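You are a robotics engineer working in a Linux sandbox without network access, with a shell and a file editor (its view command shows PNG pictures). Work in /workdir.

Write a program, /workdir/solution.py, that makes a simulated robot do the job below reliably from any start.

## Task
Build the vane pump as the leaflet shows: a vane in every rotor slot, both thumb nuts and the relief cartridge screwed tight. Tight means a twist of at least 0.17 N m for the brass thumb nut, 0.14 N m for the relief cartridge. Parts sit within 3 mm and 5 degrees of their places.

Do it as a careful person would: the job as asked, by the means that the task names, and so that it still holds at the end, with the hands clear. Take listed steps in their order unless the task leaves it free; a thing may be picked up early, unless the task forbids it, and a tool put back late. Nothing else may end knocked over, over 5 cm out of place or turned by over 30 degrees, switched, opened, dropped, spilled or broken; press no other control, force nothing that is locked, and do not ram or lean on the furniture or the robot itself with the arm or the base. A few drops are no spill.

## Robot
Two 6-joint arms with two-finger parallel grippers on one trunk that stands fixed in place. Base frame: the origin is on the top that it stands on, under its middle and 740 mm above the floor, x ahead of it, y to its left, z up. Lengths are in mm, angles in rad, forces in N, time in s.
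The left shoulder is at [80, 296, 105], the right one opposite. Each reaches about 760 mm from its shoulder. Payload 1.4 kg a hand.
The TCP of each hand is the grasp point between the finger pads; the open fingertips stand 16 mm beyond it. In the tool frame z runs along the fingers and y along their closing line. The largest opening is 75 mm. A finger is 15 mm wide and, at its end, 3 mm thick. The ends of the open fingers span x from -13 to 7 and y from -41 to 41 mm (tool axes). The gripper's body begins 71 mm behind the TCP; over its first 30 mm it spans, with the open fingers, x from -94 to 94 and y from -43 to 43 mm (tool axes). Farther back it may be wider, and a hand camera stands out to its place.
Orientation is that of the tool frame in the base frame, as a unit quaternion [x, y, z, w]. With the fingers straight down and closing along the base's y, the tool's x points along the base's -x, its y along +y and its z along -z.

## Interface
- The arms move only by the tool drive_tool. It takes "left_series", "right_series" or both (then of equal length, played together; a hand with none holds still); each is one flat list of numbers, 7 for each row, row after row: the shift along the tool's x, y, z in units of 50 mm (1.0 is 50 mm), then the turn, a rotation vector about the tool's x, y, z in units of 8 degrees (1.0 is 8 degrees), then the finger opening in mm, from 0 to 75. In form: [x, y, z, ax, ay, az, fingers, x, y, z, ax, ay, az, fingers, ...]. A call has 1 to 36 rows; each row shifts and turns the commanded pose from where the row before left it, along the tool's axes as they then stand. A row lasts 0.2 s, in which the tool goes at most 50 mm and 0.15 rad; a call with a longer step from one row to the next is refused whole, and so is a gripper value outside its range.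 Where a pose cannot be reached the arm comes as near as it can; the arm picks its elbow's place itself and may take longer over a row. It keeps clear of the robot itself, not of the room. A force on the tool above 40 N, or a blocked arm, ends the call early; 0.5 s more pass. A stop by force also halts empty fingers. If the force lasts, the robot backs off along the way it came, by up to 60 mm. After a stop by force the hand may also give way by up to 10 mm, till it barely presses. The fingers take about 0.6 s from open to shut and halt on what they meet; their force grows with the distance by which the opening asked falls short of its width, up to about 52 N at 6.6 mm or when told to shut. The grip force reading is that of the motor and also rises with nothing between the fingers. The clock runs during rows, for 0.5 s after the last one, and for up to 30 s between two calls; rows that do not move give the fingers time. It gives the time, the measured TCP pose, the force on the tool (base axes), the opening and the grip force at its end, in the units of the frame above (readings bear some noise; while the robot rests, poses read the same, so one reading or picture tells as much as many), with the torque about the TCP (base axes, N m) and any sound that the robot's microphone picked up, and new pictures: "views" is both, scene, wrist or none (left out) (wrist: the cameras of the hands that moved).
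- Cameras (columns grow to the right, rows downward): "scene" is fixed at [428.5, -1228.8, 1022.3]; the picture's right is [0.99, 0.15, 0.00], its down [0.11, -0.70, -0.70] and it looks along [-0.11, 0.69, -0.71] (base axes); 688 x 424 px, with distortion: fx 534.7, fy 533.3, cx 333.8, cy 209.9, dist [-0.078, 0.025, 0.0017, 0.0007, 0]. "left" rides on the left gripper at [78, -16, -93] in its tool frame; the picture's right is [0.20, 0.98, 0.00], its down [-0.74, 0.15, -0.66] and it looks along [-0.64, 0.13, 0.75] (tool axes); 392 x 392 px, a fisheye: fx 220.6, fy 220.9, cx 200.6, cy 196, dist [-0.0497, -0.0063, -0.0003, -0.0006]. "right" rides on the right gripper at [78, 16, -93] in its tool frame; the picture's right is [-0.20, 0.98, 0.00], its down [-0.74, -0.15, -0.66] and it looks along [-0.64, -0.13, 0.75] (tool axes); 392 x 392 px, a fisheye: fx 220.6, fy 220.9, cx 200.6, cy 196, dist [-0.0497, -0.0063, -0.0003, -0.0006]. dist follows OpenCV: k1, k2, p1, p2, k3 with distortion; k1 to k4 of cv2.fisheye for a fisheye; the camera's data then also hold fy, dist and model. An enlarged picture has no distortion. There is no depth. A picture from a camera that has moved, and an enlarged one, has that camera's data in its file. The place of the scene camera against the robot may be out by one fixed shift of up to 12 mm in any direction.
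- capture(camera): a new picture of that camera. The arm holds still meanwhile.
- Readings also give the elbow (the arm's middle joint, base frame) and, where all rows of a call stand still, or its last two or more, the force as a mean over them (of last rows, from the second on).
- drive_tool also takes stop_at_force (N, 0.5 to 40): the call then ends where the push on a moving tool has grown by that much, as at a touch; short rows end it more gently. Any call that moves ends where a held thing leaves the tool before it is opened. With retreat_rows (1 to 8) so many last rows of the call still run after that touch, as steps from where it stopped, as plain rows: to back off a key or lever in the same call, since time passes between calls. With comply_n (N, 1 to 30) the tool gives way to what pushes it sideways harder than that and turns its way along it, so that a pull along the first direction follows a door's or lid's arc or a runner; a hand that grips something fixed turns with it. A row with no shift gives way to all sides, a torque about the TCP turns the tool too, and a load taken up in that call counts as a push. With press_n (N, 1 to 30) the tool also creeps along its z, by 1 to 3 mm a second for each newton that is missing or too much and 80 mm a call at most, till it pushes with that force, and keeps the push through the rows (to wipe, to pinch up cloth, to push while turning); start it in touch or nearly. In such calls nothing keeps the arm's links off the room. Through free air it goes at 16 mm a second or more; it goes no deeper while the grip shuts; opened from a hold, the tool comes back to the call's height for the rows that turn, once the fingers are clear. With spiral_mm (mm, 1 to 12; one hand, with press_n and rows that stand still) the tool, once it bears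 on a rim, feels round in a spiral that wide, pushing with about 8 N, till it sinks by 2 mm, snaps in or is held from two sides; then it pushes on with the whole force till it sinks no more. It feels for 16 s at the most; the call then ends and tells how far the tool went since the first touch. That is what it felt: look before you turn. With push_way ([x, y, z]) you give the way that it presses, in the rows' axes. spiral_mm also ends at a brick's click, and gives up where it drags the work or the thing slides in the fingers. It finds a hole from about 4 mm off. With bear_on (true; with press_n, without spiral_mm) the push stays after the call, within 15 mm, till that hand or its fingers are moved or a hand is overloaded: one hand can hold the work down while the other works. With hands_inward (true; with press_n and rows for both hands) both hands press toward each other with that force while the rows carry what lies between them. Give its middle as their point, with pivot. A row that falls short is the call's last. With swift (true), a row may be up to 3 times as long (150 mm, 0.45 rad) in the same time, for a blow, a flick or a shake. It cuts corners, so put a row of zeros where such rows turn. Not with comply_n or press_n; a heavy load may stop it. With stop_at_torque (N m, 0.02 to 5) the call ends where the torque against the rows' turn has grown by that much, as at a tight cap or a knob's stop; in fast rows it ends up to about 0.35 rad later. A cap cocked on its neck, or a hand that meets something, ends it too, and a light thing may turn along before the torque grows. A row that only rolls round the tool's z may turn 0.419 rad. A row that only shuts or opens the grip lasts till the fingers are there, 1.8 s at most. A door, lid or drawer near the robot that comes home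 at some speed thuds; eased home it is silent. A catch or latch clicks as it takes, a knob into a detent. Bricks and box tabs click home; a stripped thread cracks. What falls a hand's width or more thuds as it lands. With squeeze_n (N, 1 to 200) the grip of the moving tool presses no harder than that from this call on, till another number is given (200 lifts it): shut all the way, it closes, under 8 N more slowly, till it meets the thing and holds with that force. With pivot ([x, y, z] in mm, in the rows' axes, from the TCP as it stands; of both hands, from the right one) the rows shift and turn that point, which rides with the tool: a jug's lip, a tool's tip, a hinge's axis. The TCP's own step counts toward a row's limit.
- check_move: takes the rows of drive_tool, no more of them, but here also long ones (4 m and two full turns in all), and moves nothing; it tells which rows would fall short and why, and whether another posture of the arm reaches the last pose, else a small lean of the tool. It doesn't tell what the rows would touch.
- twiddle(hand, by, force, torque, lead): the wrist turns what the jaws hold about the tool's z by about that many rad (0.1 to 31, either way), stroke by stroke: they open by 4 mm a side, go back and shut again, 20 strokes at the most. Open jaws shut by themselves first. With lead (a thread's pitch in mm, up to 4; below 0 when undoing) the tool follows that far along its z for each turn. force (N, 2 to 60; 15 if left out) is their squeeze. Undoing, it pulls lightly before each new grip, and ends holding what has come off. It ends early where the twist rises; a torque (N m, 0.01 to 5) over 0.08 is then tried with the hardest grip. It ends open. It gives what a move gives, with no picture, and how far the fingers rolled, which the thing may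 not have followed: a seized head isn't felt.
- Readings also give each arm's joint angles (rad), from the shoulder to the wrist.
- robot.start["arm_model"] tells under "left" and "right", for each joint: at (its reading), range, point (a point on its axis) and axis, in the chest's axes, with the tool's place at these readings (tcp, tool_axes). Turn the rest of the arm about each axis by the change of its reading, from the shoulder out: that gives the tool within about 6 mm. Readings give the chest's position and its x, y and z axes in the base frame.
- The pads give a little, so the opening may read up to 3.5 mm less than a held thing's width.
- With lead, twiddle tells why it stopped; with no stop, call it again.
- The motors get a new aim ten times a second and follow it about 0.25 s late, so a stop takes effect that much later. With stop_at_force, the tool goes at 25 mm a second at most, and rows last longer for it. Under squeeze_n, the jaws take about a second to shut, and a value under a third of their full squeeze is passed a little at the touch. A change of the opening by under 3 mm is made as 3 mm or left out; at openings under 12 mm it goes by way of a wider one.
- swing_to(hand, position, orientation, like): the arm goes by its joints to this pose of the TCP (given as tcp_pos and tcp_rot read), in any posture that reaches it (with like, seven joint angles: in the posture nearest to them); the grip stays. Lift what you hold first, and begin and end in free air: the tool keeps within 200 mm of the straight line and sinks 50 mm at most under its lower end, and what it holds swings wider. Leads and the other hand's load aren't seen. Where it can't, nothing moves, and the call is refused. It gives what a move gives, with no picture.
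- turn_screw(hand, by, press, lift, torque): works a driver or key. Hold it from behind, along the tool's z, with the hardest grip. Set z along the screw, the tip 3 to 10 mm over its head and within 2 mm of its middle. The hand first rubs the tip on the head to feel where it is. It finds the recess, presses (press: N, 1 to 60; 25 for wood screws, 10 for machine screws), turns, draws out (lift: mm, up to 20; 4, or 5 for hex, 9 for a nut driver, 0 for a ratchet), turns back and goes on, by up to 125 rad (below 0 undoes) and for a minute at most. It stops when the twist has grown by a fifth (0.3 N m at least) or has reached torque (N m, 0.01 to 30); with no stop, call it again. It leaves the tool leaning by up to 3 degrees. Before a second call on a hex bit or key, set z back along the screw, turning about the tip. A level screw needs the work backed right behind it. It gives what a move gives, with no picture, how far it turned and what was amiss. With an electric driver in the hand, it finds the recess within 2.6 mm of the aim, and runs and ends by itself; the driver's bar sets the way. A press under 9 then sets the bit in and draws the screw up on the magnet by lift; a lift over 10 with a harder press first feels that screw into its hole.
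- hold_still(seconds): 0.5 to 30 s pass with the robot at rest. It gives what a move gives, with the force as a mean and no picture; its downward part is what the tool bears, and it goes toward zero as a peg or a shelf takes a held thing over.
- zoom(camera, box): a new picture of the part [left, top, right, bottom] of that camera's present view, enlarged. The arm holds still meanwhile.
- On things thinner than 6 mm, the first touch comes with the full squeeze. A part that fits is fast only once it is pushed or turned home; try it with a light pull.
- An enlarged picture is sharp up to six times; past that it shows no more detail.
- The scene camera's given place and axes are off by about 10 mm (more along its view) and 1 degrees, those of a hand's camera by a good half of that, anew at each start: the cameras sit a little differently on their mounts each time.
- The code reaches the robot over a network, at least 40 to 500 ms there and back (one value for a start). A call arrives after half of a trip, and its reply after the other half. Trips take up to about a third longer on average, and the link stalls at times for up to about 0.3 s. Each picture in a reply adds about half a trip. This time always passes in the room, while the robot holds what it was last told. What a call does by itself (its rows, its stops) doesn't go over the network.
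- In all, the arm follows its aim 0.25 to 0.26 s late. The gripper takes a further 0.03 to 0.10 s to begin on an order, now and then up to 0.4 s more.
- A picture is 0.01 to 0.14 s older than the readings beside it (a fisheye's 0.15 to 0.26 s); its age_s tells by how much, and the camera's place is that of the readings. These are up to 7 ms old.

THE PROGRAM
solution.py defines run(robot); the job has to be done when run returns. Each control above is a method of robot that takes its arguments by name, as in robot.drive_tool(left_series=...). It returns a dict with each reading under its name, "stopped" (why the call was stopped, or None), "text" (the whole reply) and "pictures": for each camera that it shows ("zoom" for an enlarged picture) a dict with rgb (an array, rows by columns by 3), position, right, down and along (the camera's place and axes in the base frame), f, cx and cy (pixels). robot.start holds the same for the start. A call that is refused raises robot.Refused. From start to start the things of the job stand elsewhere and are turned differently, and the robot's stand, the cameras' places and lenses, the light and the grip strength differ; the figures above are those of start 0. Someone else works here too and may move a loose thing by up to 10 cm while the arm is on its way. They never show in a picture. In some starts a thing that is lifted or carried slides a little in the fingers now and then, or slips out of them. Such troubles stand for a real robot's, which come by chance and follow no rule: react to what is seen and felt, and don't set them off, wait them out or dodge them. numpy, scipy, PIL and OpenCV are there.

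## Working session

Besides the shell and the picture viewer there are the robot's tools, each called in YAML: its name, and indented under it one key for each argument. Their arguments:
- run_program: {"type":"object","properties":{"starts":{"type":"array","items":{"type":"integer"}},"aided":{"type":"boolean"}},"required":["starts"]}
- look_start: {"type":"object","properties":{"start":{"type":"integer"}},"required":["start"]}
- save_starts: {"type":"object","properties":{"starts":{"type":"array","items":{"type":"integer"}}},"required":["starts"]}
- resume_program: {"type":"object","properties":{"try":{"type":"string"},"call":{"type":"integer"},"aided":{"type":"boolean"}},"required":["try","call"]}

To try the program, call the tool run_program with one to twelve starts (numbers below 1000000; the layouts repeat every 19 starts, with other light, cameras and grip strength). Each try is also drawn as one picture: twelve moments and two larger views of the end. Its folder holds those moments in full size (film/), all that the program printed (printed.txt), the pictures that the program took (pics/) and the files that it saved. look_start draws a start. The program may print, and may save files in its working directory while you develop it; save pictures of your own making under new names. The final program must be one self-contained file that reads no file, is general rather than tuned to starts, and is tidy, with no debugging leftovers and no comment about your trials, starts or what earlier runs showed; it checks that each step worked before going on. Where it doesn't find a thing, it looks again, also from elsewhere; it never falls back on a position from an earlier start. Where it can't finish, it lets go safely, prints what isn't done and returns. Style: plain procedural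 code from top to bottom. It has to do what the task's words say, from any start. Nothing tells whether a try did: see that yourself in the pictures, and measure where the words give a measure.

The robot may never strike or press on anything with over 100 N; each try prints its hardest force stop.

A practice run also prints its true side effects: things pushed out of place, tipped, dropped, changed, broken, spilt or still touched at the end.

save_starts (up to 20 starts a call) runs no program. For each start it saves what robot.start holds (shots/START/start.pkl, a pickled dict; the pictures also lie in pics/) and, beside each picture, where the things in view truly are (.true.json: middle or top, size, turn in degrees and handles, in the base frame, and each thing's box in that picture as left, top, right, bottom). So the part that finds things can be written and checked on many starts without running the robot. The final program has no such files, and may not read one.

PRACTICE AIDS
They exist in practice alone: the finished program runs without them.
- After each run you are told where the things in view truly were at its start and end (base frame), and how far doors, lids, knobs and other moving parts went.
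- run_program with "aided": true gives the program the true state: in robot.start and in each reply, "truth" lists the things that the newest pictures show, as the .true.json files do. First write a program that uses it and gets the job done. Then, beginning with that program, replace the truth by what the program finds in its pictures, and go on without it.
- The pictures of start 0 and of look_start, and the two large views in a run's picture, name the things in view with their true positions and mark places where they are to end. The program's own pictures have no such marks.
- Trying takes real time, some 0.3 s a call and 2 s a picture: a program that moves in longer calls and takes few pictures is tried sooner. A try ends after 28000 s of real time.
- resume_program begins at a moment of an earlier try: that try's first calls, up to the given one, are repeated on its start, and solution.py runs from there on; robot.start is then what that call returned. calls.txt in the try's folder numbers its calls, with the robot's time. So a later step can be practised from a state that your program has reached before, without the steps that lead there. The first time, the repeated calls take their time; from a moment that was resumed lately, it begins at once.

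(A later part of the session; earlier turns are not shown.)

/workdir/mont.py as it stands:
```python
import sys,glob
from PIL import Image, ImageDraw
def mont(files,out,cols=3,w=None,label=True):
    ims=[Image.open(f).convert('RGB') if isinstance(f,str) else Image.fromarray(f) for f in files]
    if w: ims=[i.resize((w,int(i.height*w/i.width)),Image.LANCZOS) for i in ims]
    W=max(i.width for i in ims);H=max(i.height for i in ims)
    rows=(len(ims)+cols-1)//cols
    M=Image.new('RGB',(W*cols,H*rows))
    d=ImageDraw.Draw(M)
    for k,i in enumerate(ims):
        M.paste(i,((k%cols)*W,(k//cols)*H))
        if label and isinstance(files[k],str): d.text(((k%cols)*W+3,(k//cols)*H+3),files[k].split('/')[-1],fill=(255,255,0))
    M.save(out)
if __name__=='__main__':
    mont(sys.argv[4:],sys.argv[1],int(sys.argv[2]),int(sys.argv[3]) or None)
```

```bash
cd /workdir; cat src/h_hand.py src/i_job.py
```

```text
# ---------------------------------------------------------------- taking hold and letting go
# A grasp holds G, the tool's pose in the frame of the thing, the thing's width there, and a price.

TILTS = np.array([0, 10, -10, 20, -20, 28, -28, 35, -35, 40, -40, 44, -44]) * DEG


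def opening_for(width, spare):
    return min(75., max(13., width + 2 * spare))


def grasps_of(kind, tilts=TILTS, makeshift=False):
    """Grasps, each with a price for being tilted or off the thing's middle line."""
    grips = kind.makeshift if makeshift else [(0, turn, kind.width) for turn in kind.turns]
    return [Record(G=shift(x, 0, kind.tip + 5.7 * abs(sin(tilt))) @ rot_z(turn) @ DOWN @ rot_y(tilt) @ shift(0, 0, -16),
                   price=0.3 * (tilt != 0) + abs(x) / 20 + abs(wrap(turn, PI)) * (kind.turns is FLANKS),
                   width=width, seat=None)
            for (x, turn, width), tilt in product(grips, tilts)]


def strain(arm, poses, least):
    """A price for the postures that these tool poses call for; None if a joint has less than least to spare."""
    price = 0
    for T in poses:
        q = joints_for(arm, T) if T[2, 2] < -0.5 else [np.nan]
        spare = slack(arm, q)
        if spare < least:
            return None
        failed = sum(distance(q, bad) < 40 for bad in arm.failures)
        price = max(price, 0.1 * abs(q[5]) + 6 * max(0, 0.06 - spare) + max(0, 0.7 - q[2]) + 2 * (PI - tilt_of(T)) + failed)
    return price


def cheapest(arm, options, spare, but, least, hover=False):
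    """Yields those options in which the arm clears the table, and all else by least, the cheapest first.

    The fingers are open by spare on each side. With least below zero, a joint may be at its stop.
    """
    priced = [(strain(arm, option.poses, 0.012 if least > 0 else -0.008), option) for option in options]
    rooms = {width: room_for(arm, opening_for(width, spare), but, 0) for width in {option.width for option in options}}
    for price, option in sorted(((p + option.price, option) for p, option in priced if p is not None), key=lambda o: o[0]):
        postures = [joints_for(arm, T) for T in option.poses] + [backed(arm, option.poses[0])] * hover
        free = np.min([gaps(arm, q, rooms[option.width]) for q in postures], axis=0)
        if free[0] < min(least, 0.3) or free[1:].min() < least:
            continue
        if free[1:4].min() > 60 or permitted(arm, option.poses[0], opening_for(option.width, spare)):
            yield Record(price=price, G=option.G, width=option.width, seat=option.seat)


def takes(arm, thing, T, grasps):
    """Yields the grasps by which the arm can take the thing when it is at T."""
    T = T if thing.rest is None else levelled(T, thing.rest)
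    options = [Record(**vars(g), poses=[T @ g.G, T @ g.G @ shift(0, 0, -22), shift(0, 0, 14) @ T @ g.G]) for g in grasps]
    return cheapest(arm, options, 7, [thing, thing.holder], 3, hover=True)


def puts(arm, thing, seats, rise, grasps, least=0.5):
    """Yields the grasps and seats for which the arm can lower the thing from rise onto the seat."""
    heights = [shift(0, 0, h) for h in np.linspace(thing.kind.drop, rise, 3)]
    options = [Record(G=g.G, price=g.price, width=g.width, seat=seat, poses=[H @ seat @ g.G for H in heights])
               for g, seat in product(grasps, seats)]
    return cheapest(arm, options, 4, [thing] + things_of(HOLDER) * (thing.kind is VANE), least)


def present_grasp(arm):
    return Record(G=inv(arm.held.in_hand), width=arm.held.gripped + 1, price=0)


def park(arm):
    """Draws the arm in and turns it away from the other."""
    for swing in (0.5, 0.9, 0.1, 1.3):
        q = tucked(arm.side * swing)
        if distance(q, true_joints(arm)) < 25:
            return
        if gaps(arm, q, room_for(arm)).min() > MARGIN and route(arm, q) is not None:
            return travel(arm, q)


def pick(arm, thing, grasp):
    """Takes the thing by the grasp and lifts it."""
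    name, G = thing.kind.name, grasp.G
    anchor(arm)
    arm.failures.append(joints_for(arm, thing.T @ G))
    travel(arm, backed(arm, thing.T @ G), opening_for(grasp.width, 7))
    before = thing.T
    sight_or_lose(arm, thing, 8 + thing.doubt)
    if norm((thing.T - before)[:2, 3]) > 9 and not any(takes(arm, thing, thing.T, [grasp])):
        raise Trouble('the %s lies otherwise than it seemed' % name)
    T = thing.T @ G
    line(arm, T @ shift(0, 0, -22), 12)
    line(arm, shift(0, 0, 2) @ T, 7, start=T @ shift(0, 0, -22))
    sight_or_lose(arm, thing, 4, 0.04)
    T = thing.T @ G
    miss = settle(arm, joints_for(arm, T), (0, 0, 14), (1.3, 0.9, 0.025, 0.025))
    if miss > 3:
        raise Trouble('the fingers did not get round the ' + name)
    set_grip(arm, 0, squeeze_n=200)
    in_hand = inv(hand_pose(arm)) @ thing.T
    note('picked', name, 'miss %.1f' % miss, twist(in_hand @ G), 'width', arm.width, world.reply[arm.name + '_gripper_force'])
    if abs(arm.width - grasp.width + 1) > min(2 + grasp.width / 12, 0.5 * grasp.width):
        thing.doubt = 15.
        raise Trouble('the fingers did not close on the ' + name)
    arm.held, thing.gripped, thing.in_hand, thing.holder = thing, arm.width, shift(0, -in_hand[1, 3]) @ in_hand, None
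    if thing.rest is None:
        line(arm, shift(0, 0, thing.kind.entry + 10) @ T, 5)
    else:
        line(arm, shift(0, 0, 14) @ T, 5)
        line(arm, tool_pose(arm, backed(arm, T, 12)), 15)
    sight_held(arm, known=False)
    arm.failures.pop()


def release(arm):
    """Notes that the held thing is no longer in the hand, and returns it."""
    thing, arm.held = arm.held, None
    thing.T, thing.in_hand = hand_pose(arm) @ thing.in_hand, None
    return thing


def lift(arm, rise):
    line(arm, tool_pose(arm, raised(arm, true_joints(arm), rise)), 8)


def let_go(arm, rise):
    """Opens the fingers a little and draws them up and away."""
    width = release(arm).gripped + 1
    send(arm, [arm.read + arm.bias])
    set_grip(arm, opening_for(width, 4))
    lift(arm, rise)


def height_over(arm, seat):
    return (hand_pose(arm) @ arm.held.in_hand)[2, 3] - seat[2, 3]


def dip(arm, depth):
    """Lowers the tool by the shoulder alone, which leaves it in line."""
    reach = norm((hand_pose(arm) - shift(*arm.base))[:2, 3]) - 20
    return nudge(arm, np.array([0, depth / reach, 0, 0, 0, 0]), rows=4)


def dip_till_borne(arm, seat):
    stalls = 0
    while stalls < 2 and (before := height_over(arm, seat)) > -7:
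        dip(arm, 6 + 3 * stalls)
        stalls = stalls + 1 if before - height_over(arm, seat) < 2.5 else 0
        note('dip', before, height_over(arm, seat), world.reply[arm.name + '_contact_force'])


def lower_to(arm, seat, height, step=5.):
    """Moves the held thing straight up or down to that height over its seat."""
    tool = seat @ inv(arm.held.in_hand)
    line(arm, shift(0, 0, height) @ tool, step, start=shift(0, 0, height_over(arm, seat)) @ tool)


def carry_over(arm, seat, height):
    arm.held.holder = None
    travel(arm, joints_for(arm, shift(0, 0, height) @ seat @ inv(arm.held.in_hand)))


def line_up(arm, seat, height, gap):
    """Brings the held thing to where a dip by gap leaves it so high over its seat."""
    T = shift(0, 0, height) @ seat @ inv(arm.held.in_hand)
    q = joints_for(arm, T)
    if slack(arm, q) < -0.015:
        raise Trouble('the seat of the %s is out of reach' % arm.held.kind.name)
    q[1] -= gap / (norm(T[:2, 3] - arm.base[:2]) - 20)
    if distance(q, true_joints(arm)) > 9:
        line(arm, tool_pose(arm, q), 5)
    return settle(arm, q, (arm.held.in_hand @ arm.held.kind.turned)[:3, 3], arm.held.kind.tolerance)


def sight_seat(arm, holder, S):
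    """Measures anew where the place S of the holder's frame is, from higher up if need be."""
    for _ in range(3):
        if sight_pump(arm) if holder is world.pump else sight_thing(arm, holder, 5):
            return holder.T @ S
        lift(arm, 20)
    raise Trouble('the %s does not show' % holder.kind.name)


def offer(arm, holder, S, entry):
    """Lines the held thing up over the holder's seat S and dips it past the height entry. Returns the seat."""
    arm.held.holder, arm.held.seat = holder, S
    for _ in range(4):
        sight_held(arm)
        seat, before = sight_seat(arm, holder, S), arm.read
        miss = line_up(arm, seat, entry, 3.5)
        note('lined', 'miss %.1f' % miss, twist(inv(seat) @ hand_pose(arm) @ arm.held.in_hand), 'moved %.1f' % distance(before, arm.read))
        if distance(before, arm.read) < 1.5:
            break
    if miss > 4:
        raise Trouble('the %s does not come in line with its seat' % arm.held.kind.name)
    dip(arm, height_over(arm, seat) - entry + 6)
    note('dipped', twist(inv(seat) @ hand_pose(arm) @ arm.held.in_hand), 'entry', entry, world.reply[arm.name + '_contact_force'])
    return seat


def insert(arm, holder, S, entry, depth):
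    """Brings the held thing into its seat, from the height entry down to depth.

    Tells whether it has gone in. If not, it is lifted again.
    """
    seat, last = offer(arm, holder, S, entry), entry - 0.5
    while depth + 2.3 < (height := height_over(arm, seat)) < last - 1:
        if entry - depth < 11:
            dip(arm, height - depth + 1.5)
        else:
            lower_to(arm, seat, max(height - 15, depth - 1.5))
        note('lowered', twist(inv(seat) @ hand_pose(arm) @ arm.held.in_hand), world.reply[arm.name + '_contact_force'])
        last = height
    if height > depth + 2.3:
        lower_to(arm, seat, entry + 9)
    return height <= depth + 2.3


def set_down(arm, seat):
    """Puts the held thing on the table, or a vane into a pocket of the holder."""
    thing = arm.held
    carry_over(arm, seat, 30)
    if thing.kind is VANE:
        holder = things_of(HOLDER)[0]
        S = inv(holder.T) @ seat
        if not any(insert(arm, holder, S, 8, 0) for _ in range(3)):
            raise Trouble('the vane does not go into a pocket')
    else:
        sight_held(arm)
        lower_to(arm, seat, 8, 8)
        dip_till_borne(arm, seat)
    note('set down', twist(inv(seat) @ hand_pose(arm) @ thing.in_hand))
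    let_go(arm, 30)
    thing.rest, thing.doubt, thing.seen_by = seat[2, 3], 3., arm


def free_seats(arm, thing):
    """Yields, for each free place that is well within this arm's reach, the ways the thing may stand there."""
    if thing.kind is VANE:
        for holder, S in product(things_of(HOLDER), IN_POCKET):
            if all(norm((holder.T @ S - vane.T)[:3, 3]) > 15 or vane is arm.held for vane in things_of(VANE)):
                yield [holder.T @ S, holder.T @ S @ rot_z(PI)]
        return
    planes = room_for(arm, but=[thing]).planes
    for r, a in product((300, 260, 340, 220, 380, 420), np.arange(80, -50, -10) * DEG):
        spot = np.r_[arm.base[:2] + r * np.array([cos(a), -arm.side * sin(a)]), thing.kind.rest]
        if (spot @ planes[:3] + planes[3]).reshape(-1, len(BEARINGS)).max(1)[1:].min() > thing.kind.radius + 25:
            yield [shift(*spot) @ rot_z(yaw) for yaw in np.arange(0, 2 * PI, PI / 4 if thing.kind.period < PI else PI / 8)]


def put_back(arm):
    """Sets the held thing down at a free place nearby."""
    thing, here = arm.held, hand_pose(arm)[:2, 3]
    for seats in sorted(free_seats(arm, thing), key=lambda seats: norm(seats[0][:2, 3] - here)):
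        for put in puts(arm, thing, seats, 30, [present_grasp(arm)], -1):
            if route(arm, joints_for(arm, shift(0, 0, 30) @ put.seat @ put.G)) is not None:
                return set_down(arm, put.seat)
    raise Trouble('there is no place to put the %s down' % thing.kind.name)


# ---------------------------------------------------------------- fetching parts

def loose(kind):
    return [thing for thing in things_of(kind) if not thing.fitted]


def make_way(arm):
    """Parks the other arm, and lets this one learn its errors if it hasn't yet."""
    park(other_arm(arm))
    if arm.doubt > 10:
        calibrate_arm(arm)


def look_for(kind):
    """The loose things of this kind. If none is known, it looks where a thing was last lost, and then all round."""
    for arm, all_round in product((world.main, world.helper), (False, True)):
        if not loose(kind):
            make_way(arm)
            if all_round:
                survey(arm, [kind])
            elif world.last_seen is not None and go_to_view(arm, world.last_seen, 330):
                spot_things(arm)
    if not loose(kind):
        raise Trouble('the %s is nowhere to be seen' % kind.name)
    return loose(kind)


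def approach(arm, thing):
    """Makes sure where the thing and its neighbours are before the hand comes near. Tells whether it could."""
    if thing.seen_by is arm and thing.doubt < 4:
        return True
    make_way(arm)
    if not go_to_view(arm, thing.T[:3, 3], 230):
        return False
    if not sight_thing(arm, thing, 25 + thing.doubt, 0.2):
        if norm((hand_pose(arm) @ arm.mount - thing.T)[:3, 3]) > 370:
            return False
        lose(thing)
        raise Trouble('the %s is not where it was' % thing.kind.name)
    for other in world.things[2:]:
        if other.doubt > 4 and other.holder is None and norm((other.T - thing.T)[:2, 3]) < 90 + other.kind.radius:
            sight_thing(arm, other, 15 + other.doubt, 0.2)
    return True


def onward_grasps(thing, holder, seats):
    """The grasps by which the main arm can bring the thing onto one of the holder's seats."""
    seats, grasps = [holder.T @ S for S in seats], grasps_of(thing.kind, (0,) if thing.kind is NUT else TILTS)
    return [put for grasp in grasps for put in islice(puts(world.main, thing, seats, thing.kind.entry + 12, [grasp]), 1)]


def plan_relay(mover, thing, onward, makeshift):
    """How the mover is to take the thing and set it down, so that the main arm can use one of the grasps onward."""
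    grasps = list(islice(takes(mover, thing, thing.T, grasps_of(thing.kind, TILTS, makeshift)), 8))
    plans = []
    for seats in free_seats(world.main, thing) if grasps else ():
        for put in islice(puts(mover, thing, seats, 30, grasps, 8), 24):
            for take in islice(takes(world.main, thing, put.seat, onward), 1):
                plans.append(Record(price=put.price + take.price + 0.6 * (mover is world.helper), mover=mover, put=put))
        if len(plans) > 20:
            break
    return min(plans, key=lambda plan: plan.price, default=None)


def relay(thing, onward):
    """Has one of the arms move the thing to where the main arm can take it by one of the grasps onward."""
    for makeshift in (False, True):
        for arm in world.arms:
            park(arm)
        plans = [plan_relay(mover, thing, onward, makeshift) for mover in world.arms]
        for mover in [plan.mover for plan in sorted(filter(None, plans), key=lambda plan: plan.price)]:
            approach(mover, thing.holder or thing)
            plan = plan_relay(mover, thing, onward, makeshift)
            if plan:
                note('relay', thing.kind.name, mover.name, 'tilt', 180 - tilt_of(plan.put.G) / DEG, plan.put.width, joints_for(mover, thing.T @ plan.put.G), plan.put.seat[:3, 3])
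                pick(mover, thing, plan.put)
                set_down(mover, plan.put.seat)
                return make_way(world.main)
    if thing.seen_by is world.helper or not approach(world.helper, thing.holder or thing):
        raise Trouble('no arm can fetch the ' + thing.kind.name)


def fetch(thing, holder, seats):
    """Gets the thing into the main hand, by a grasp that serves for one of the holder's seats."""
    arm = world.main
    make_way(arm)
    onward = onward_grasps(thing, holder, seats)
    for _ in range(4):
        if thing.seen_by is not world.helper or any(takes(arm, thing, thing.T, onward)):
            approach(arm, thing.holder or thing)
        for take in takes(arm, thing, thing.T, onward):
            note('plan', thing.kind.name, 'tilt', 180 - tilt_of(take.G) / DEG, joints_for(arm, thing.T @ take.G), joints_for(arm, take.seat @ take.G))
            make_way(arm)
            return pick(arm, thing, take)
        relay(thing, onward)
    raise Trouble('the %s does not come within reach' % thing.kind.name)


# ---------------------------------------------------------------- fitting parts

def fitted(kind):
    return [thing for thing in things_of(kind) if thing.fitted]


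def fitted_at(kind, S):
    return next((thing for thing in fitted(kind) if norm((thing.seat - S)[:2, 3]) < 5), None)


def vane_height(view, seat):
    """How far a vane stands out of its slot, judged by how long it looks."""
    x, _, z = moved(inv(seat), view.T[:3, 3]) - 24 * UP
    along = np.arange(-18, 18, 0.25)
    red = redness(view, seat, [(a, 0, 23.7) for a in along])
    beyond = along[red < 0.6 * np.median(red[abs(along) < 3])]
    return (beyond[beyond > 0].min(initial=18) - beyond[beyond < 0].max(initial=-18) - 11) * z / max(abs(x), 0.3 * z)


def height_on_seat(thing):
    """Measures how high over its seat the thing sits. It is lost if it isn't there."""
    arm, kind = world.main, thing.kind
    seat = sight_seat(arm, thing.holder, thing.seat)
    view = look(arm, np.r_[points_of(thing, 4), points_of(thing, 4) + kind.entry * UP])
    if kind is VANE:
        found = Record(T=shift(0, 0, max(vane_height(view, seat), 0)) @ seat, score=vane_shows(view, seat), length=0)
    else:
        starts = [shift(0, 0, h) @ seat @ spin for h in np.arange(0, kind.entry + 2, 2.5) for spin in kind.spins]
        found = best_fit([(view, kind.shape, screens_for(arm, thing))], starts, (1.5, 0.7, 2, 0.02, 0.02, 0.03))
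    note('seated ' + kind.name, arm, view, found, seat)
    if found.score < 0.28:
        lose(thing)
        raise Trouble('the %s is not on its seat' % kind.name)
    thing.T, thing.rest = found.T, None
    return (inv(seat) @ found.T)[2, 3]


def leave_on_seat():
    """Lets the held thing go and checks that it sits on its seat. If it sits too high, it counts as loose."""
    thing = world.main.held
    let_go(world.main, 22 + thing.kind.entry / 2)
    thing.kind, thing.seat = thing.kind.upright or thing.kind, thing.seat @ thing.kind.turned
    height = height_on_seat(thing)
    if height > thing.kind.proud:
        thing.holder = None
        raise Trouble('the %s has stuck %.0f mm over its seat' % (thing.kind.name, height))
    thing.fitted = True


def fit_part(thing, holder, seats):
    """Fetches the thing and puts it on one of the holder's seats."""
    arm, kind = world.main, thing.kind
    seats = [S @ inv(kind.turned) for S in seats]
    fetch(thing, holder, seats)
    for _ in range(6):
        put = next(puts(arm, thing, [holder.T @ S for S in seats], kind.entry + 12, [present_grasp(arm)], -1), None)
        if put is None:
            raise Trouble('the %s cannot be fitted as it sits in the fingers' % kind.name)
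        S = min(seats, key=lambda S: norm(holder.T @ S - put.seat))
        carry_over(arm, put.seat, kind.entry + 12)
        if insert(arm, holder, S, kind.entry, kind.drop):
            return leave_on_seat()
        if kind is ROTOR:  # its square bore fits the shaft only at every second slot
            seats = [S @ rot_z(a) for a in (-PI / 4, PI / 4)]
    raise Trouble('the %s does not go into its place' % kind.name)


def stack(kind, height):
    """Puts a part on the pump at that height, over the studs or the shaft."""
    if not fitted(kind):
        fit_part(look_for(kind)[0], world.pump, [shift(0, 0, height) @ rot_z(a) for a in np.arange(0, 6, kind.period)])


def loose_vanes():
    """The vanes that are still to be fitted."""
    if not loose(VANE):
        holder = look_for(HOLDER)[0]
        holder.doubt = max(holder.doubt, 5)
        for arm in (world.main, world.helper):
            if not loose(VANE) and approach(arm, holder):
                count_vanes(arm, holder)
    if not loose(VANE):
        raise Trouble('no more vanes are to be seen')
    return loose(VANE)


def fit_vane(number):
    """Puts a vane into one of the rotor's empty slots, so that the others stay easy to fill."""
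    if len(fitted(VANE)) >= number:
        return
    rotor, vanes = fitted(ROTOR)[0], loose_vanes()
    vanes = [vane for vane in vanes if vane.rest is None] or vanes
    slots = [[S, S @ rot_z(PI)] for S in IN_SLOT if not fitted_at(VANE, S)]
    slots = [seats for seats in slots if vanes[0].rest is not None or norm((seats[0] - vanes[0].seat)[:2, 3]) < 5]
    make_way(world.main)
    onward = [onward_grasps(vanes[0], rotor, seats) for seats in slots]
    best = [[next(takes(world.main, vane, vane.T, grasps), None) for grasps in onward] for vane in vanes]
    prices = np.array([[take.price if take else 99 for take in row] for row in best])
    i, j = min(zip(*linear_sum_assignment(prices)), key=lambda pair: prices[pair])
    fit_part(vanes[i], rotor, slots[j])
```

```bash
cd /workdir; cat src/j_screw.py src/k_run.py; cat dev/run.py dev/off.py dev/multi.sh dev/tr.sh; cat solution.py
```

```text
# ---------------------------------------------------------------- screwing
# The hand stands upright over the thing and turns it in strokes; its yaw falls as it tightens.

def hand_at(thing, yaw, sink=0.):
    G = grasps_of(thing.kind, (0,))[0].G if thing.in_hand is None else inv(thing.in_hand)
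    return shift(*thing.T[:3, 3] - sink * UP) @ rot_z(yaw) @ G


def stroke_yaws(arm, thing):
    """The yaws of the longest stroke for which the open hand has room."""
    room = room_for(arm, opening_for(thing.kind.width, 7), [thing], 0)
    best, run = [], []
    for yaw in np.arange(4 * PI, 0, -0.12):
        q = joints_for(arm, hand_at(thing, yaw))
        run = run + [yaw] if slack(arm, q) > 0.03 and gaps(arm, q, room).min() > 2 else []
        best = max(best, run, key=len)
    if len(best) < 10:
        raise Trouble('the hand has no room to turn the ' + thing.kind.name)
    return np.array(best)


def turn_through(arm, thing, yaws, sink=0., **options):
    return follow(arm, [joints_for(arm, hand_at(thing, yaw, sink)) for yaw in yaws], **options)


def yaws_passed(arm, thing, yaws):
    now = yaw_of(hand_pose(arm) @ inv(hand_at(thing, 0)))
    return int(abs(wrap(yaws - now)).argmin())


def run_down(arm, thing, yaws):
    """Makes a stroke. Tells whether the thing came to bear."""
    near = (inv(thing.holder.T @ thing.seat) @ thing.T)[2, 3] < 2.8
    try:
        turn_through(arm, thing, yaws, 1.5, **{'stop_at_torque': 0.1} if near else {})
    except Trouble as trouble:
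        note('stroke stopped', trouble, world.reply[arm.name + '_ft_torque'])
        return True
    note('stroke', near, (inv(thing.holder.T @ thing.seat) @ thing.T)[2, 3], world.reply[arm.name + '_ft_torque'], world.reply[arm.name + '_contact_force'])
    return world.reply[arm.name + '_ft_torque'][2] > 0.2


def open_round(arm, thing):
    send(arm, [arm.read + arm.bias])
    set_grip(arm, opening_for(thing.kind.width, 7))
    anchor(arm)


def turn_back(arm, thing, yaws, first):
    """Turns the open hand to the yaw number first, and centres it on the thing."""
    now = yaws_passed(arm, thing, yaws)
    turn_through(arm, thing, [*yaws[first:now][::-1], *yaws[now:first], yaws[first], yaws[first]])
    sight_or_lose(arm, thing, 4)
    settle(arm, joints_for(arm, hand_at(thing, yaws[first])), (0, 0, 14), (1.5, 1.3, 0.035, 0.2), 4)


def close_on(arm, thing, squeeze):
    send(arm, [arm.aim], 0, squeeze_n=squeeze)
    if abs(arm.width - thing.kind.width + 1) > 3:
        raise Trouble('the fingers did not close on the ' + thing.kind.name)


def twist_felt(arm, thing, yaw):
    return turn_through(arm, thing, [yaw] * 2)[arm.name + '_ft_torque'][2]


def tighten(arm, thing, yaw):
    """Turns on by small steps with the hardest grip. Returns the twist that was reached, less the joint's friction."""
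    friction = min(np.mean([twist_felt(arm, thing, yaw - step) for step in (0.04, 0.07, 0.1)]), 0.1)
    close_on(arm, thing, 200)
    felt, most = [], 0
    for step in np.arange(0.13, 0.9, 0.035):
        felt.append(twist_felt(arm, thing, yaw - step) - friction)
        most = max(most, sum(felt[-3:]) / 3)
        if most > 2 * thing.kind.tight:
            break
    note('tighten', friction, np.array(felt))
    return most


def screw_home(arm, thing, yaws):
    """With the open hand round the thing, runs it down and tightens it."""
    rolls = [abs(joints_for(arm, hand_at(thing, yaw))[5] - 0.4) for yaw in yaws[:-8]]
    easy, bears = int(np.argmin(rolls)), False
    for _ in range(int(60 / np.ptp(yaws)) + 4):
        turn_back(arm, thing, yaws, easy if bears else 0)
        if bears:
            tight, bears = tighten(arm, thing, yaws[easy]) > 1.4 * thing.kind.tight, False
        else:
            close_on(arm, thing, 30)
            tight, bears = False, run_down(arm, thing, yaws[1:])
        open_round(arm, thing)
        if tight:
            return
    raise Trouble('the %s does not get tight' % thing.kind.name)


def screw_tight(thing):
    """Screws a thing that stands on its thread down to its seat."""
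    arm = world.main
    make_way(arm)
    thing.T = thing.holder.T @ thing.seat
    yaws = stroke_yaws(arm, thing)
    travel(arm, joints_for(arm, hand_at(thing, yaws[0], -35)), opening_for(thing.kind.width, 7))
    height_on_seat(thing)
    line(arm, hand_at(thing, yaws[0]), 6)
    screw_home(arm, thing, yaws)
    lift(arm, 30)
    if height_on_seat(thing) > 2.5:
        raise Trouble('the %s has not gone all the way down' % thing.kind.name)


def start_nut(S):
    """Sets a nut on its stud and turns it till a pull shows that the thread has caught."""
    arm, pump = world.main, world.pump
    nut = min(look_for(NUT), key=lambda nut: norm(nut.T[:3, 3] - arm.base))
    fetch(nut, pump, [S @ rot_z(a) for a in NUT.turns])
    for _ in range(4):
        nut.T = pump.T @ S
        yaws = stroke_yaws(arm, nut)
        start = S @ rot_z(yaws[0] - yaw_of(pump.T))
        carry_over(arm, pump.T @ start, NUT.entry + 12)
        seat = offer(arm, pump, start, NUT.entry)
        nut.T = shift(0, 0, height_over(arm, seat)) @ seat
        turn_through(arm, nut, yaws[1:], 1.5)
        before = height_over(arm, seat)
        dip(arm, -7)
        note('pulled', before, height_over(arm, seat))
        if height_over(arm, seat) < before + 2.5 and holds(arm):
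            return leave_on_seat()
        lift(arm, 10)
    raise Trouble('the thread of the thumb nut does not catch')


def fit_nut(x):
    S = shift(x, 0, COVER_TOP)
    if not fitted_at(NUT, S):
        start_nut(S)
    screw_tight(fitted_at(NUT, S))


def fit_cartridge():
    if not fitted(CARTRIDGE):
        seats = [shift(PORT_X, 0, PORT_FOOT) @ rot_z(k * PI / 8) for k in range(16)]
        fit_part(look_for(CARTRIDGE)[0], world.pump, seats)
    screw_tight(fitted(CARTRIDGE)[0])


# ---------------------------------------------------------------- the job

def look_round():
    """Finds the pump, chooses the arm that builds it, and finds the parts."""
    if not world.things:
        find_pump_and_leaflet()
    world.main, world.helper = sorted(world.arms, key=lambda arm: norm(arm.base - world.pump.T[:3, 3]))
    make_way(world.main)
    sight_leaflet(world.main)
    kinds = [kind for kind, *_ in SOUGHT]
    for arm in (world.main, world.helper):
        if any(map(missing, kinds)):
            make_way(arm)
            survey(arm, kinds)


def free_hand(arm):
    """After trouble: empties the hand without dropping anything, and draws it clear."""
    anchor(arm)
    thing = arm.held
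    if thing is None:
        if arm.grip == 0:
            set_grip(arm, arm.width + 14)
        if hand_pose(arm)[2, 3] < 140:
            lift(arm, 35)
        return
    if thing.holder is not None and holds(arm):
        seat = thing.holder.T @ thing.seat
        lower_to(arm, seat, thing.kind.entry + 12)
        if height_over(arm, seat) > thing.kind.entry + 4:
            thing.holder = None
    if thing.holder is not None and thing.holder.kind is not HOLDER:
        leave_on_seat()
    elif holds(arm):
        put_back(arm)
    else:
        lose(release(arm))
        lift(arm, 35)


def attempt(step, *arguments):
    """Does a step, and does it again after trouble. Tells whether it worked."""
    for again in range(7):
        try:
            for arm in world.arms if again else ():
                free_hand(arm)
            step(*arguments)
            return True
        except (Trouble, world.robot.Refused, ValueError) as trouble:
            note('TROUBLE', trouble)
            print('Trouble: %s.' % trouble)
    return False


def withdraw():
    for arm in world.arms:
        free_hand(arm)
    for arm in world.arms:
        park(arm)


STEPS = [('getting the arms ready', ready_arms), ('finding the parts', look_round),
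         ('port plate', stack, PLATE, BODY_TOP), ('rotor', stack, ROTOR, PLATE_TOP), ('cam ring', stack, RING, PLATE_TOP),
         *[('vane %d' % number, fit_vane, number) for number in range(1, 9)], ('cover', stack, COVER, RING_TOP),
         ('first thumb nut', fit_nut, -STUD_X), ('second thumb nut', fit_nut, STUD_X), ('relief cartridge', fit_cartridge)]


def run(robot):
    prepare(robot)
    to_do = list(STEPS)
    while to_do and attempt(*to_do[0][1:]):
        to_do.pop(0)
    attempt(withdraw)
    print('Not done: %s.' % ', '.join(name for name, *_ in to_do) if to_do else 'The pump is built.')
# shared by development programs
import sys,os,glob,pickle,time,json,traceback
for _f in sorted(glob.glob('/workdir/src/*.py')): exec(compile(open(_f).read(),_f,'exec'),globals())
import types;_m=types.ModuleType('recmod');_m.Record=Record;Record.__module__='recmod';sys.modules['recmod']=_m
np.set_printoptions(precision=2,suppress=True,linewidth=220)
START=int(os.getcwd().split('start')[-1].split('_')[0]) if 'start' in os.getcwd() else -1
_log=open('log.txt','w') if START>=0 else sys.stdout
def log(*a): print('%6.1f'%getattr(world,'reply',{}).get('clock',0),*a,file=_log,flush=True)
KEEP=[];REC=[];NV=[0]
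def pack(view): return dict(rgb=cv2.imencode('.png',view.rgb)[1],T=view.T,f=view.f,centre=view.centre)
def keep(tag,view,arm,**kw):
    NV[0]+=1
    with open('keep.pkl','ab') as f:
        pickle.dump(dict(tag=tag,n=NV[0],view=pack(view),h=arm.name,hand=hand_pose(arm),read=arm.read,play=arm.play,mount=arm.mount,width=arm.width,belief=world.belief,
          things=[(t.kind.name,t.T,t.doubt) for t in world.things],truth=world.reply.get('truth'),clock=world.reply['clock'],**kw),f)
def dump(**kw): pickle.dump(dict(rec=REC,**kw),open('data.pkl','wb'))
def truthT(t): return pose([t['centre'][0],t['centre'][1],t['foot_top_z'][0]],(0,0,t['yaw']*DEG))
def dt(A,B): return twist(inv(A)@B)*[1,1,1,57.3,57.3,57.3]
def note(tag,*a):
    if tag=='first':
        sights,pumps,leaflets=a
        log('pumps',[('%.2f'%p.score,int(p.length),p.T[:3,3].round(),round(yaw_of(p.T)/DEG)) for p in pumps])
        log('leafs',[('%.2f'%p.score,int(p.length),p.T[:3,3].round(),round(yaw_of(p.T)/DEG)) for p in leaflets])
        for (v,_),arm in zip(sights,world.arms+world.arms): keep('first',v,arm)
    elif len(a)==4 and hasattr(a[1],'rgb'):
        arm,view,found,T=a
        keep(tag,view,arm,T=found.T,T0=T,score=found.score)
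        log('#%d'%NV[0],tag,arm.name[0],'f%d'%view.f,'score %.2f'%found.score,'len %d'%found.length,dt(T,found.T))
    elif tag=='red': log('red',*a) if a[0]<16 else None
    else: log(tag,*a)
_send=send
def send(arm,aims,grip=None,**o):
    r0,a0=arm.read,arm.aim
    r=_send(arm,aims,grip,**o)
    REC.append(dict(h=arm.name,a0=a0,aims=np.array(aims),r0=r0,r1=arm.read,heading=arm.heading,clock=r['clock'],o=o,F=r[arm.name+'_contact_force'],held=arm.held is not None))
    if r['stopped']: log('STOPPED',r['stopped'])
    return r
def start_things(n):
    out={}
    for f in glob.glob(f'/workdir/shots/{n%19}/pics/*.true.json'):
        for t in json.load(open(f))['things']: out[(t['name'],tuple(t.get('centre',t.get('top',[]))))]=t
    return list(out.values())
def guarded(body):
    def run(robot):
        try: body(robot)
        except Exception: log(traceback.format_exc());print(traceback.format_exc()[-700:])
        log('cpu',time.process_time());dump()
    return run
class Counting:
    def __init__(s,robot,n=0): s.r=robot;s.n=n;s.start=robot.start;s.Refused=robot.Refused
    def __getattr__(s,k):
        f=getattr(s.r,k)
        def g(**kw):
            s.n+=1
            return f(**kw)
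        return g
ALLK={k:v for k,v in globals().items() if isinstance(v,Record) and hasattr(v,'blocks')}
class Pk(pickle.Pickler):
    def persistent_id(s,o):
        if isinstance(o,Counting): return 'robot'
        if isinstance(o,Record):
            for k,v in ALLK.items():
                if o is v: return k
def checkpoint(name,**kw):
    with open(f'ck_{name}.pkl','wb') as f: Pk(f).dump((vars(world),world.robot.n,kw))
    log('CHECKPOINT',name,'call',world.robot.n)
def restore(robot,path):
    class Un(pickle.Unpickler):
        def persistent_load(s,k): return robot if k=='robot' else ALLK[k]
    w,robot.n,kw=Un(open('/workdir/runs/'+path,'rb')).load()
    vars(world).update(w);log('restored',robot.start['clock'],world.reply['clock'])
    return Record(**kw)
def guarded(body):
    def run(robot):
        try: body(Counting(robot))
        except Exception: log(traceback.format_exc());print(traceback.format_exc()[-500:])
        log('cpu',time.process_time());dump()
    return run
def truth_of(name): return [(t['centre'],t['yaw'],t['tilt']) for t in world.reply.get('truth',{}).get('things',[]) if name in t['name']] if isinstance(world.reply.get('truth'),dict) else [(t['centre'],t['yaw'],t['tilt']) for t in world.reply.get('truth') or [] if name in t['name']]

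_attempt=attempt;_run=run;NSTEP=[0]
def attempt(step,*a):
    checkpoint('s%d'%NSTEP[0]);log('STEP',NSTEP[0],step.__name__,[getattr(x,'name',x) for x in a]);NSTEP[0]+=1
    return _attempt(step,*a)
_note=note
def note(tag,*a):
    _note(tag,*a)
    if tag=='TROUBLE': log('   ',' < '.join('%s:%d'%(f.name,f.lineno) for f in traceback.extract_tb(a[0].__traceback__)[::-1]))
def go_on(robot,path,last=99):
    restore(robot,path);k=NSTEP[0]=int(path.split('_s')[-1][:-4])
    for name,*st in STEPS[k:last+1]:
        if not attempt(*st): print('Not done',name);break
    attempt(withdraw)
class Abort(Exception): pass
NT=[0];LIMIT=dict(troubles=6,clock=2700)
_note2=note
def note(tag,*a):
    _note2(tag,*a)
    NT[0]+=tag=='TROUBLE'
    if NT[0]>=LIMIT['troubles'] or world.reply['clock']>LIMIT['clock']: raise Abort('dev abort')
exec(open('/workdir/dev/run.py').read())
class Fake:
    start={'clock':0};n=0
def off(path): restore(Fake(),path)
def listing():
    for t in world.things: print(t.kind.name,t.T[:3,3].round(),round(yaw_of(t.T)/DEG),'doubt %.0f'%t.doubt,t.fitted)
#!/bin/bash
# multi.sh "run a b c d" "run a b c d" ... : one row for each
i=0; for a in "$@"; do python dev/show.py $a; cp v/show.png v/row$i.png; i=$((i+1)); done
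python - $i <<'P'
import sys;from PIL import Image;import numpy as np
R=[np.array(Image.open(f'/workdir/v/row{i}.png')) for i in range(int(sys.argv[1]))];W=max(r.shape[1] for r in R)
Image.fromarray(np.vstack([np.pad(r,((0,0),(0,W-r.shape[1]),(0,0))) for r in R])).save('/workdir/v/a.png')
P
#!/bin/bash
# tr.sh run [before] [max] : log lines before the troubles
grep -v "? \|wide\|CHECKP" runs/$1/log.txt | grep -B${2:-8} -A1 -m${3:-2} TROUBLE | cut -c1-175
exec(open('/workdir/dev/run.py').read())
run=guarded(_run)
```

```bash
cd /workdir; dev/tr.sh 028_start68 14 3; cat dev/dv.py dev/show.py; dev/multi.sh "028_start68 147r 141"
```

```text
  28.5 pumps [('0.38', 1714, array([381., 163.,   3.]), -139), ('0.27', 428, array([409., 185.,  30.]), -139), ('0.31', 1906, array([363., 172.,  -9.]), -136)]
  28.5 leafs [('0.51', 902, array([557.,  24.,   7.]), -140), ('0.31', 773, array([586.,  41.,  24.]), -140), ('0.37', 2227, array([547.,  44., -10.]), -136)]
  40.5 #4 pump l f443 score 0.55 len 4210 [-0.87 -4.86  0.67 -0.82  0.27 -0.2 ]
  47.6 #5 pump l f397 score 0.55 len 4482 [-4.63  0.51 -0.83  0.55  0.01 -0.12]
  57.3 #6 pump l f446 score 0.50 len 5569 [ 2.86 -0.51 -0.32 -0.1  -0.45  0.12]
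  62.6 #7 pump l f382 score 0.49 len 5120 [ 1.52 -0.76 -1.05 -0.39  0.19 -0.11]
  69.0 #8 pump l f439 score 0.52 len 5396 [-0.45 -2.03  0.72 -0.45  0.09 -0.37]
  81.7 #9 pump l f440 score 0.56 len 5077 [ 2.   -2.06 -0.25 -0.37 -0.35  0.25]
  88.7 #10 leaflet l f206 score 0.56 len 1217 [-15.26 -12.33   5.24  -0.23  -0.18   4.18]
 113.9 STEP 2 stack ['port plate', 44.0]
 166.2 #30 port plate l f624 score 0.60 len 2164 [ 1.26 -2.66  1.59 -0.05  0.08  0.65]
 166.2 plan port plate tilt 0.0 [ 0.02  0.99  0.79  1.37 -0.    1.07] [-0.26  0.3   1.73  1.12 -0.    1.44]
 174.1 #31 port plate l f614 score 0.55 len 3479 [ 1.89  0.88 -1.01  0.32 -0.72  0.22]
 178.5 #32 port plate l f565 score 0.60 len 3775 [-0.58 -0.74  0.55 -0.06  0.09  0.22]
 189.9 TROUBLE the fingers did not get round the port plate
 189.9     pick:97 < fetch:96 < fit_part:154 < stack:171 < attempt:49
--
1292.5 dipped [-0.08 -0.68 18.14 -0.02 -0.01  0.  ] entry 24.0 [-4.7, 0.9, -1.1]
1294.2 lowered [ 0.35 -1.32 14.03 -0.03 -0.02  0.  ] [-3.2, 0.9, -0.2]
1298.7 #141 rotor l f1008 score 0.62 len 2327 [ 0.17  1.28 -1.06  0.13 -0.05  0.74]
1298.7 #142 seated vane l f1462 score 1.00 len 0 [-0.   -0.    0.52  0.    0.   -0.  ]
1298.7 STEP 11 fit_vane [7]
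1298.7 plan vane tilt 0.0 [-1.08  0.12  2.06  0.96 -0.01 -0.23] [-0.47  0.32  1.63  1.2   0.01 -1.1 ]
1340.0 #143 vane holder l f694 score 0.58 len 2899 [ 0.43  0.01 -1.11 -0.1  -0.03  0.02]
1344.3 #144 vane holder l f542 score 0.59 len 2481 [-0.69 -0.26  0.52 -0.27  0.08 -0.03]
1350.5 picked vane miss 0.9 [-0.9   0.22  0.82  0.    0.   -0.  ] width 2.8 55.7
1353.9 #145 held vane l f1462 score 0.59 len 556 [-0.53  0.06  1.33 -0.12  0.21 -0.32]
1358.9 #146 held vane l f1462 score 0.39 len 663 [ 0.04  0.04  0.02  0.05 -0.05  0.01]
1358.9 #147 rotor l f1150 score 0.00 len 0 [-7.21  0.02  0.04 -0.37  0.32 -4.91]
1362.1 #148 rotor l f1240 score 0.00 len 0 [-7.21  0.02  0.04 -0.37  0.32 -4.91]
1364.5 #149 rotor l f1325 score 0.00 len 0 [-7.21  0.02  0.04 -0.37  0.32 -4.91]
1366.8 TROUBLE the rotor does not show
1366.8     sight_seat:180 < offer:188 < insert:205 < fit_part:161 < fit_vane:200 < attempt:49
--
1389.5 #155 vane holder l f269 score 0.65 len 1997 [-0.17 -0.44 -0.02 -0.01 -0.02  0.25]
1395.1 lined miss 0.6 [-1.24 -0.64 11.45  0.    0.01  0.  ] moved 0.8
1396.8 dipped [ 1.85  0.48  2.37  0.02 -0.02  0.  ] entry 8 [-0.9, 2.3, 0.3]
1398.5 lowered [ 1.88  0.48  0.23  0.02 -0.03  0.  ] [-2.9, 3.8, 2.4]
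1398.5 set down [ 0.88  0.34  0.32  0.01 -0.03 -0.  ]
1405.5 plan vane tilt 0.0 [-1.    0.3   1.84  1.   -0.   -0.31] [-0.47  0.32  1.63  1.2   0.01 -1.1 ]
1441.4 #156 vane holder l f692 score 0.56 len 2090 [ 0.57 -0.38  0.09 -0.25 -0.21  0.35]
1445.6 #157 vane holder l f548 score 0.53 len 1973 [-0.85  0.82  0.27  0.16 -0.    0.29]
1450.5 picked vane miss 0.6 [-0.15 -0.    0.39 -0.    0.    0.  ] width 2.8 56.2
1454.0 #158 held vane l f1462 score 0.52 len 759 [-0.04  0.03 -0.11  0.19 -0.11 -0.23]
1458.5 #159 held vane l f1462 score 0.47 len 759 [ 0.01  0.03 -0.01  0.07 -0.02  0.02]
1458.5 #160 rotor l f1184 score 0.00 len 0 [-7.21  0.02  0.04 -0.37  0.32 -4.91]
1461.6 #161 rotor l f1279 score 0.00 len 0 [-7.21  0.02  0.04 -0.37  0.32 -4.91]
1464.0 #162 rotor l f1350 score 0.00 len 0 [-7.21  0.02  0.04 -0.37  0.32 -4.91]
1466.4 TROUBLE the rotor does not show
1466.4     sight_seat:180 < offer:188 < insert:205 < fit_part:161 < fit_vane:200 < attempt:49
# development helpers: loads the source modules into one namespace
import sys,glob,pickle,time
sys.path.insert(0,'/workdir')
for _f in sorted(glob.glob('/workdir/src/*.py')): exec(compile(open(_f).read(),_f,'exec'),globals())
from mont import mont
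from scipy.spatial.transform import Rotation as Rot
import types;_m=types.ModuleType('recmod');_m.Record=Record;Record.__module__='recmod';sys.modules['recmod']=_m
np.set_printoptions(precision=2,suppress=True,linewidth=200)
def cam0(c):
    T=np.eye(4);T[:3,:3]=Rot.from_matrix(np.c_[c['right'],c['down'],c['along']]).as_matrix();T[:3,3]=c['position'];return T
def rd(r,h):
    T=np.eye(4);T[:3,:3]=Rot.from_quat(r[h+'_tcp_rot']).as_matrix();T[:3,3]=r[h+'_tcp_pos'];return T
def V(s): return make_view(s['pic'],cam0(s['pic']))
def draw(view,items,screens=(),up=2,crop=None):
    im=cv2.resize(view.rgb,None,fx=up,fy=up,interpolation=cv2.INTER_CUBIC)
    for k,(shape,T) in enumerate(items):
        rows=seen_edges(view.T[:3,3],shape,T,screens)
        for u in project(view,moved(T,rows[:,:3])):
            u=(u+0.5)*up-0.5
            if 0<=u[0]<im.shape[1]-1 and 0<=u[1]<im.shape[0]-1:
                im[int(u[1]):int(u[1])+2,int(u[0]):int(u[0])+2]=[(255,0,255),(255,255,0),(0,255,255)][k%3]
    return im
def rect(view,T,half,z,grain):
    v=Record(rgb=view.rgb,T=inv(T)@view.T,f=view.f,centre=view.centre)
    return top_view(v,np.zeros(2),half,z,grain)[0]
def load(n): return pickle.load(open(f'/workdir/runs/{n}/data.pkl','rb'))
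def truthT(t):
    return pose([t['centre'][0],t['centre'][1],t['foot_top_z'][0]],(0,0,t['yaw']*DEG))

def fitdims(build,P,free,obs,spread=(5,5,8,.1,.1,.1),widths=(3,2,1.5,1.2,1,.8,.7,.7,.6,.6),sig=1.0,verbose=True):
    """obs: list of Record(views,T,screens,[arg],[spread],[anchor]); build(P,arg)->shape"""
    P=dict(P);P0=dict(P);n=len(free)
    for w in widths:
        cache={}
        def shapes(arg):
            if arg not in cache:
                s=build(P,arg);ds=[]
                for k in free:
                    Q=dict(P);Q[k]+=1e-3;e=build(Q,arg).edges
                    ds.append((cKDTree(np.c_[e[:,:3],abs(unit(e[:,3:6]))]),e))
                cache[arg]=(s,ds)
            return cache[arg]
        data=[]
        for o in obs:
            terms=[]
            for v in o.views:
                s,ds=shapes(getattr(v,'arg',getattr(o,'arg',None)))
                rows=seen_edges(v.T[:3,3],s,o.T,o.screens)
                rows=rows[in_picture(v,project(v,moved(o.T,rows[:,:3])))]
                if not len(rows): continue
                p=pair_edges(v,rows,o.T,3*w+1)
                K=[]
                for tree,e in ds:
                    dist,j=tree.query(np.c_[rows[:,:3],abs(unit(rows[:,3:6]))])
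                    K.append(((e[j,:3]-rows[:,:3])*p.J[:,:3]).sum(1)/1e-3*(dist<0.05))
                p.K=np.array(K).reshape(n,len(rows)).T;terms.append(p)
            data.append(terms)
        dP=np.zeros(n);steps=[np.zeros(6) for o in obs]
        for _ in range(8):
            A=np.eye(n)/sig**2;b=-np.array([P[k]-P0[k] for k in free])/sig**2;keep=[]
            for o,terms,x in zip(obs,data,steps):
                pr=np.diag(1/np.array(getattr(o,'spread',spread),float)**2)
                H=pr.copy();B=np.zeros((6,n));g=np.zeros(6);fo=0;L=1e-6
                if hasattr(o,'anchor'): g=g-pr@twist(inv(o.anchor)@o.T)
                for p in terms:
                    J,K=p.J,p.K;mv=J@x+K@dP;wt=pair_weights(p,mv,w)/w**2/5
                    fo+=pair_weights(p,mv,.6).sum();L+=p.length.sum()
                    W=np.bincount(p.row,wt,len(J));y=np.bincount(p.row,wt*p.offset,len(J))
                    H+=(J.T*W)@J;B+=(J.T*W)@K;g+=J.T@y;A+=(K.T*W)@K;b+=K.T@y
                o.score=fo/L;Hi=inv(H)
                A-=B.T@Hi@B;b-=B.T@Hi@g;keep.append((Hi,B,g))
            dP=np.linalg.solve(A,b);steps=[Hi@(g-B@dP) for Hi,B,g in keep]
        for k,x in zip(free,dP): P[k]+=x
        for o,x in zip(obs,steps): o.T=o.T@pose(x[:3],x[3:])
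    if verbose: print('score %.3f'%np.mean([o.score for o in obs]),' '.join('%s=%.2f(%.2f)'%(k,P[k],s) for k,s in zip(free,np.sqrt(np.diag(inv(A))))))
    return P
def cloud(obs,z,box,grain,fold=False):
    """edge points of all views, back-projected on the level z of the shape; box=(x0,x1,y0,y1)"""
    W=int((box[1]-box[0])/grain);H=int((box[3]-box[2])/grain);acc=np.zeros((H,W),np.float32)
    for o in obs:
        for v in o.views:
            e=picture_edges(v);C=inv(o.T)@v.T
            d=np.c_[(e.uv-v.centre)/v.f,np.ones(len(e.uv))]@C[:3,:3].T
            p=C[:2,3]+d[:,:2]*(z-C[2,3])/d[:,2:]
            if fold: p=abs(p)
            i=((p[:,0]-box[0])/grain).astype(int);j=((box[3]-p[:,1])/grain).astype(int)
            k=(i>=0)&(i<W)&(j>=0)&(j<H);np.add.at(acc,(j[k],i[k]),e.clear[k])
    acc=cv2.GaussianBlur(acc,(0,0),1.0);g=255-(np.clip(acc/np.percentile(acc,99.7),0,1)**.7*255).astype(np.uint8)
    im=np.dstack([g]*3).copy()
    for x in range(int(np.ceil(box[0])),int(box[1])+1):
        i=min(int((x-box[0])/grain),W-1)
        if x%5==0: im[::3,i]=(255,0,0);cv2.putText(im,str(x),(i+2,12),0,.4,(0,0,255))
        else: im[::12,i]=(0,160,255)
    for y in range(int(np.ceil(box[2])),int(box[3])+1):
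        j=min(int((box[3]-y)/grain),H-1)
        if y%5==0: im[j,::3]=(255,0,0);cv2.putText(im,str(y),(2,j-2),0,.4,(0,0,255))
        else: im[j,::12]=(0,160,255)
    return im
import json
def startview(n,cam='scene',scale=1.0):
    st=pickle.load(open(f'/workdir/shots/{n}/start.pkl','rb'));c=st['pictures'][cam]
    K=np.array([[c['f'],0,c['cx']],[0,c['fy'],c['cy']],[0,0,1]]);H,W=c['rgb'].shape[:2]
    f=c['f']*scale*(1 if cam=='scene' else .7);N=np.array([[f,0,W*scale/2],[0,f,H*scale/2],[0,0,1]]);sz=(int(W*scale),int(H*scale))
    m=(cv2.initUndistortRectifyMap if cam=='scene' else cv2.fisheye.initUndistortRectifyMap)(K,np.array(c['dist'],float),np.eye(3),N,sz,cv2.CV_32FC1)
    return make_view(dict(rgb=cv2.remap(c['rgb'],*m,cv2.INTER_CUBIC),f=f,cx=N[0,2],cy=N[1,2]),cam0(c))
def things(n):
    out={}
    for f in glob.glob(f'/workdir/shots/{n}/pics/*.true.json'):
        for t in json.load(open(f))['things']: out[(t['name'],tuple(t.get('centre',t.get('top',[]))))]=t
    return list(out.values())
def kept(run):
    out=[]
    with open(glob.glob(f'/workdir/runs/{run}/keep.pkl')[0] if '/' not in run else run+'/keep.pkl','rb') as f:
        while True:
            try: d=pickle.load(f)
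            except EOFError: break
            v=d['view'];d['view']=Record(rgb=cv2.imdecode(v['rgb'],1),T=v['T'],f=v['f'],centre=v['centre'],edges=None);out.append(Record(**d))
    return out
KINDS={k.name:k for k in (PUMP,LEAFLET,HOLDER,PLATE,ROTOR,RING,VANE,COVER,NUT,CARTRIDGE)}
def dt(A,B): return twist(inv(A)@B)*[1,1,1,57.3,57.3,57.3]
def scatter(groups,xr,yr,size=500):
    im=np.full((size,size,3),255,np.uint8)
    for t in np.linspace(0,1,11):
        i=int(t*(size-1));im[::4,i]=180;im[i,::4]=180
        cv2.putText(im,'%.2f'%(xr[0]+t*(xr[1]-xr[0])),(i,size-4),0,.35,(0,0,0));cv2.putText(im,'%.2f'%(yr[1]-t*(yr[1]-yr[0])),(0,i+10),0,.35,(0,0,0))
    for x,y,c in groups:
        for a,b in zip(x,y): cv2.circle(im,(int(np.clip((a-xr[0])/(xr[1]-xr[0]),0,1)*(size-1)),int(np.clip((yr[1]-b)/(yr[1]-yr[0]),0,1)*(size-1))),2,c,-1)
    return im
# usage: show.py run n1 n2 ... : draws kept views with the fitted shape
exec(open('/workdir/dev/dv.py').read())
from PIL import Image
K={k.n:k for k in kept(sys.argv[1])};ims=[]
for a in sys.argv[2:]:
    k=K[int(a.rstrip('r'))];name=k.tag.replace('held ','').replace('seated ','').replace('? ','')
    kind={'pump':PUMP,'cartridge holder':BLOCK}.get(name) or KINDS.get(name)
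    items=[]
    if kind is not None and not a.endswith('r'):
        if name=='relief cartridge' and not (k.tag.startswith('seated') or k.T[2,3]>16 and not k.tag.startswith('held')): kind=LYING_CARTRIDGE
        items=[(kind.shape,k.T)]
    im=draw(k.view,items,[placed(k.hand,fingers_shape(k.width))],up=440/max(k.view.rgb.shape))
    cv2.putText(im,'%d %s %.2f'%(k.n,k.tag,getattr(k,'score',0)),(3,14),0,.5,(255,255,0),1)
    p=np.zeros((440,440,3),np.uint8);p[:im.shape[0],:im.shape[1]]=im[:440,:440];ims.append(p)
c=min(4,len(ims));ims+=[ims[0]*0]*(-len(ims)%c)
Image.fromarray(np.vstack([np.hstack(ims[i:i+c]) for i in range(0,len(ims),c)])).save('/workdir/v/show.png')
```

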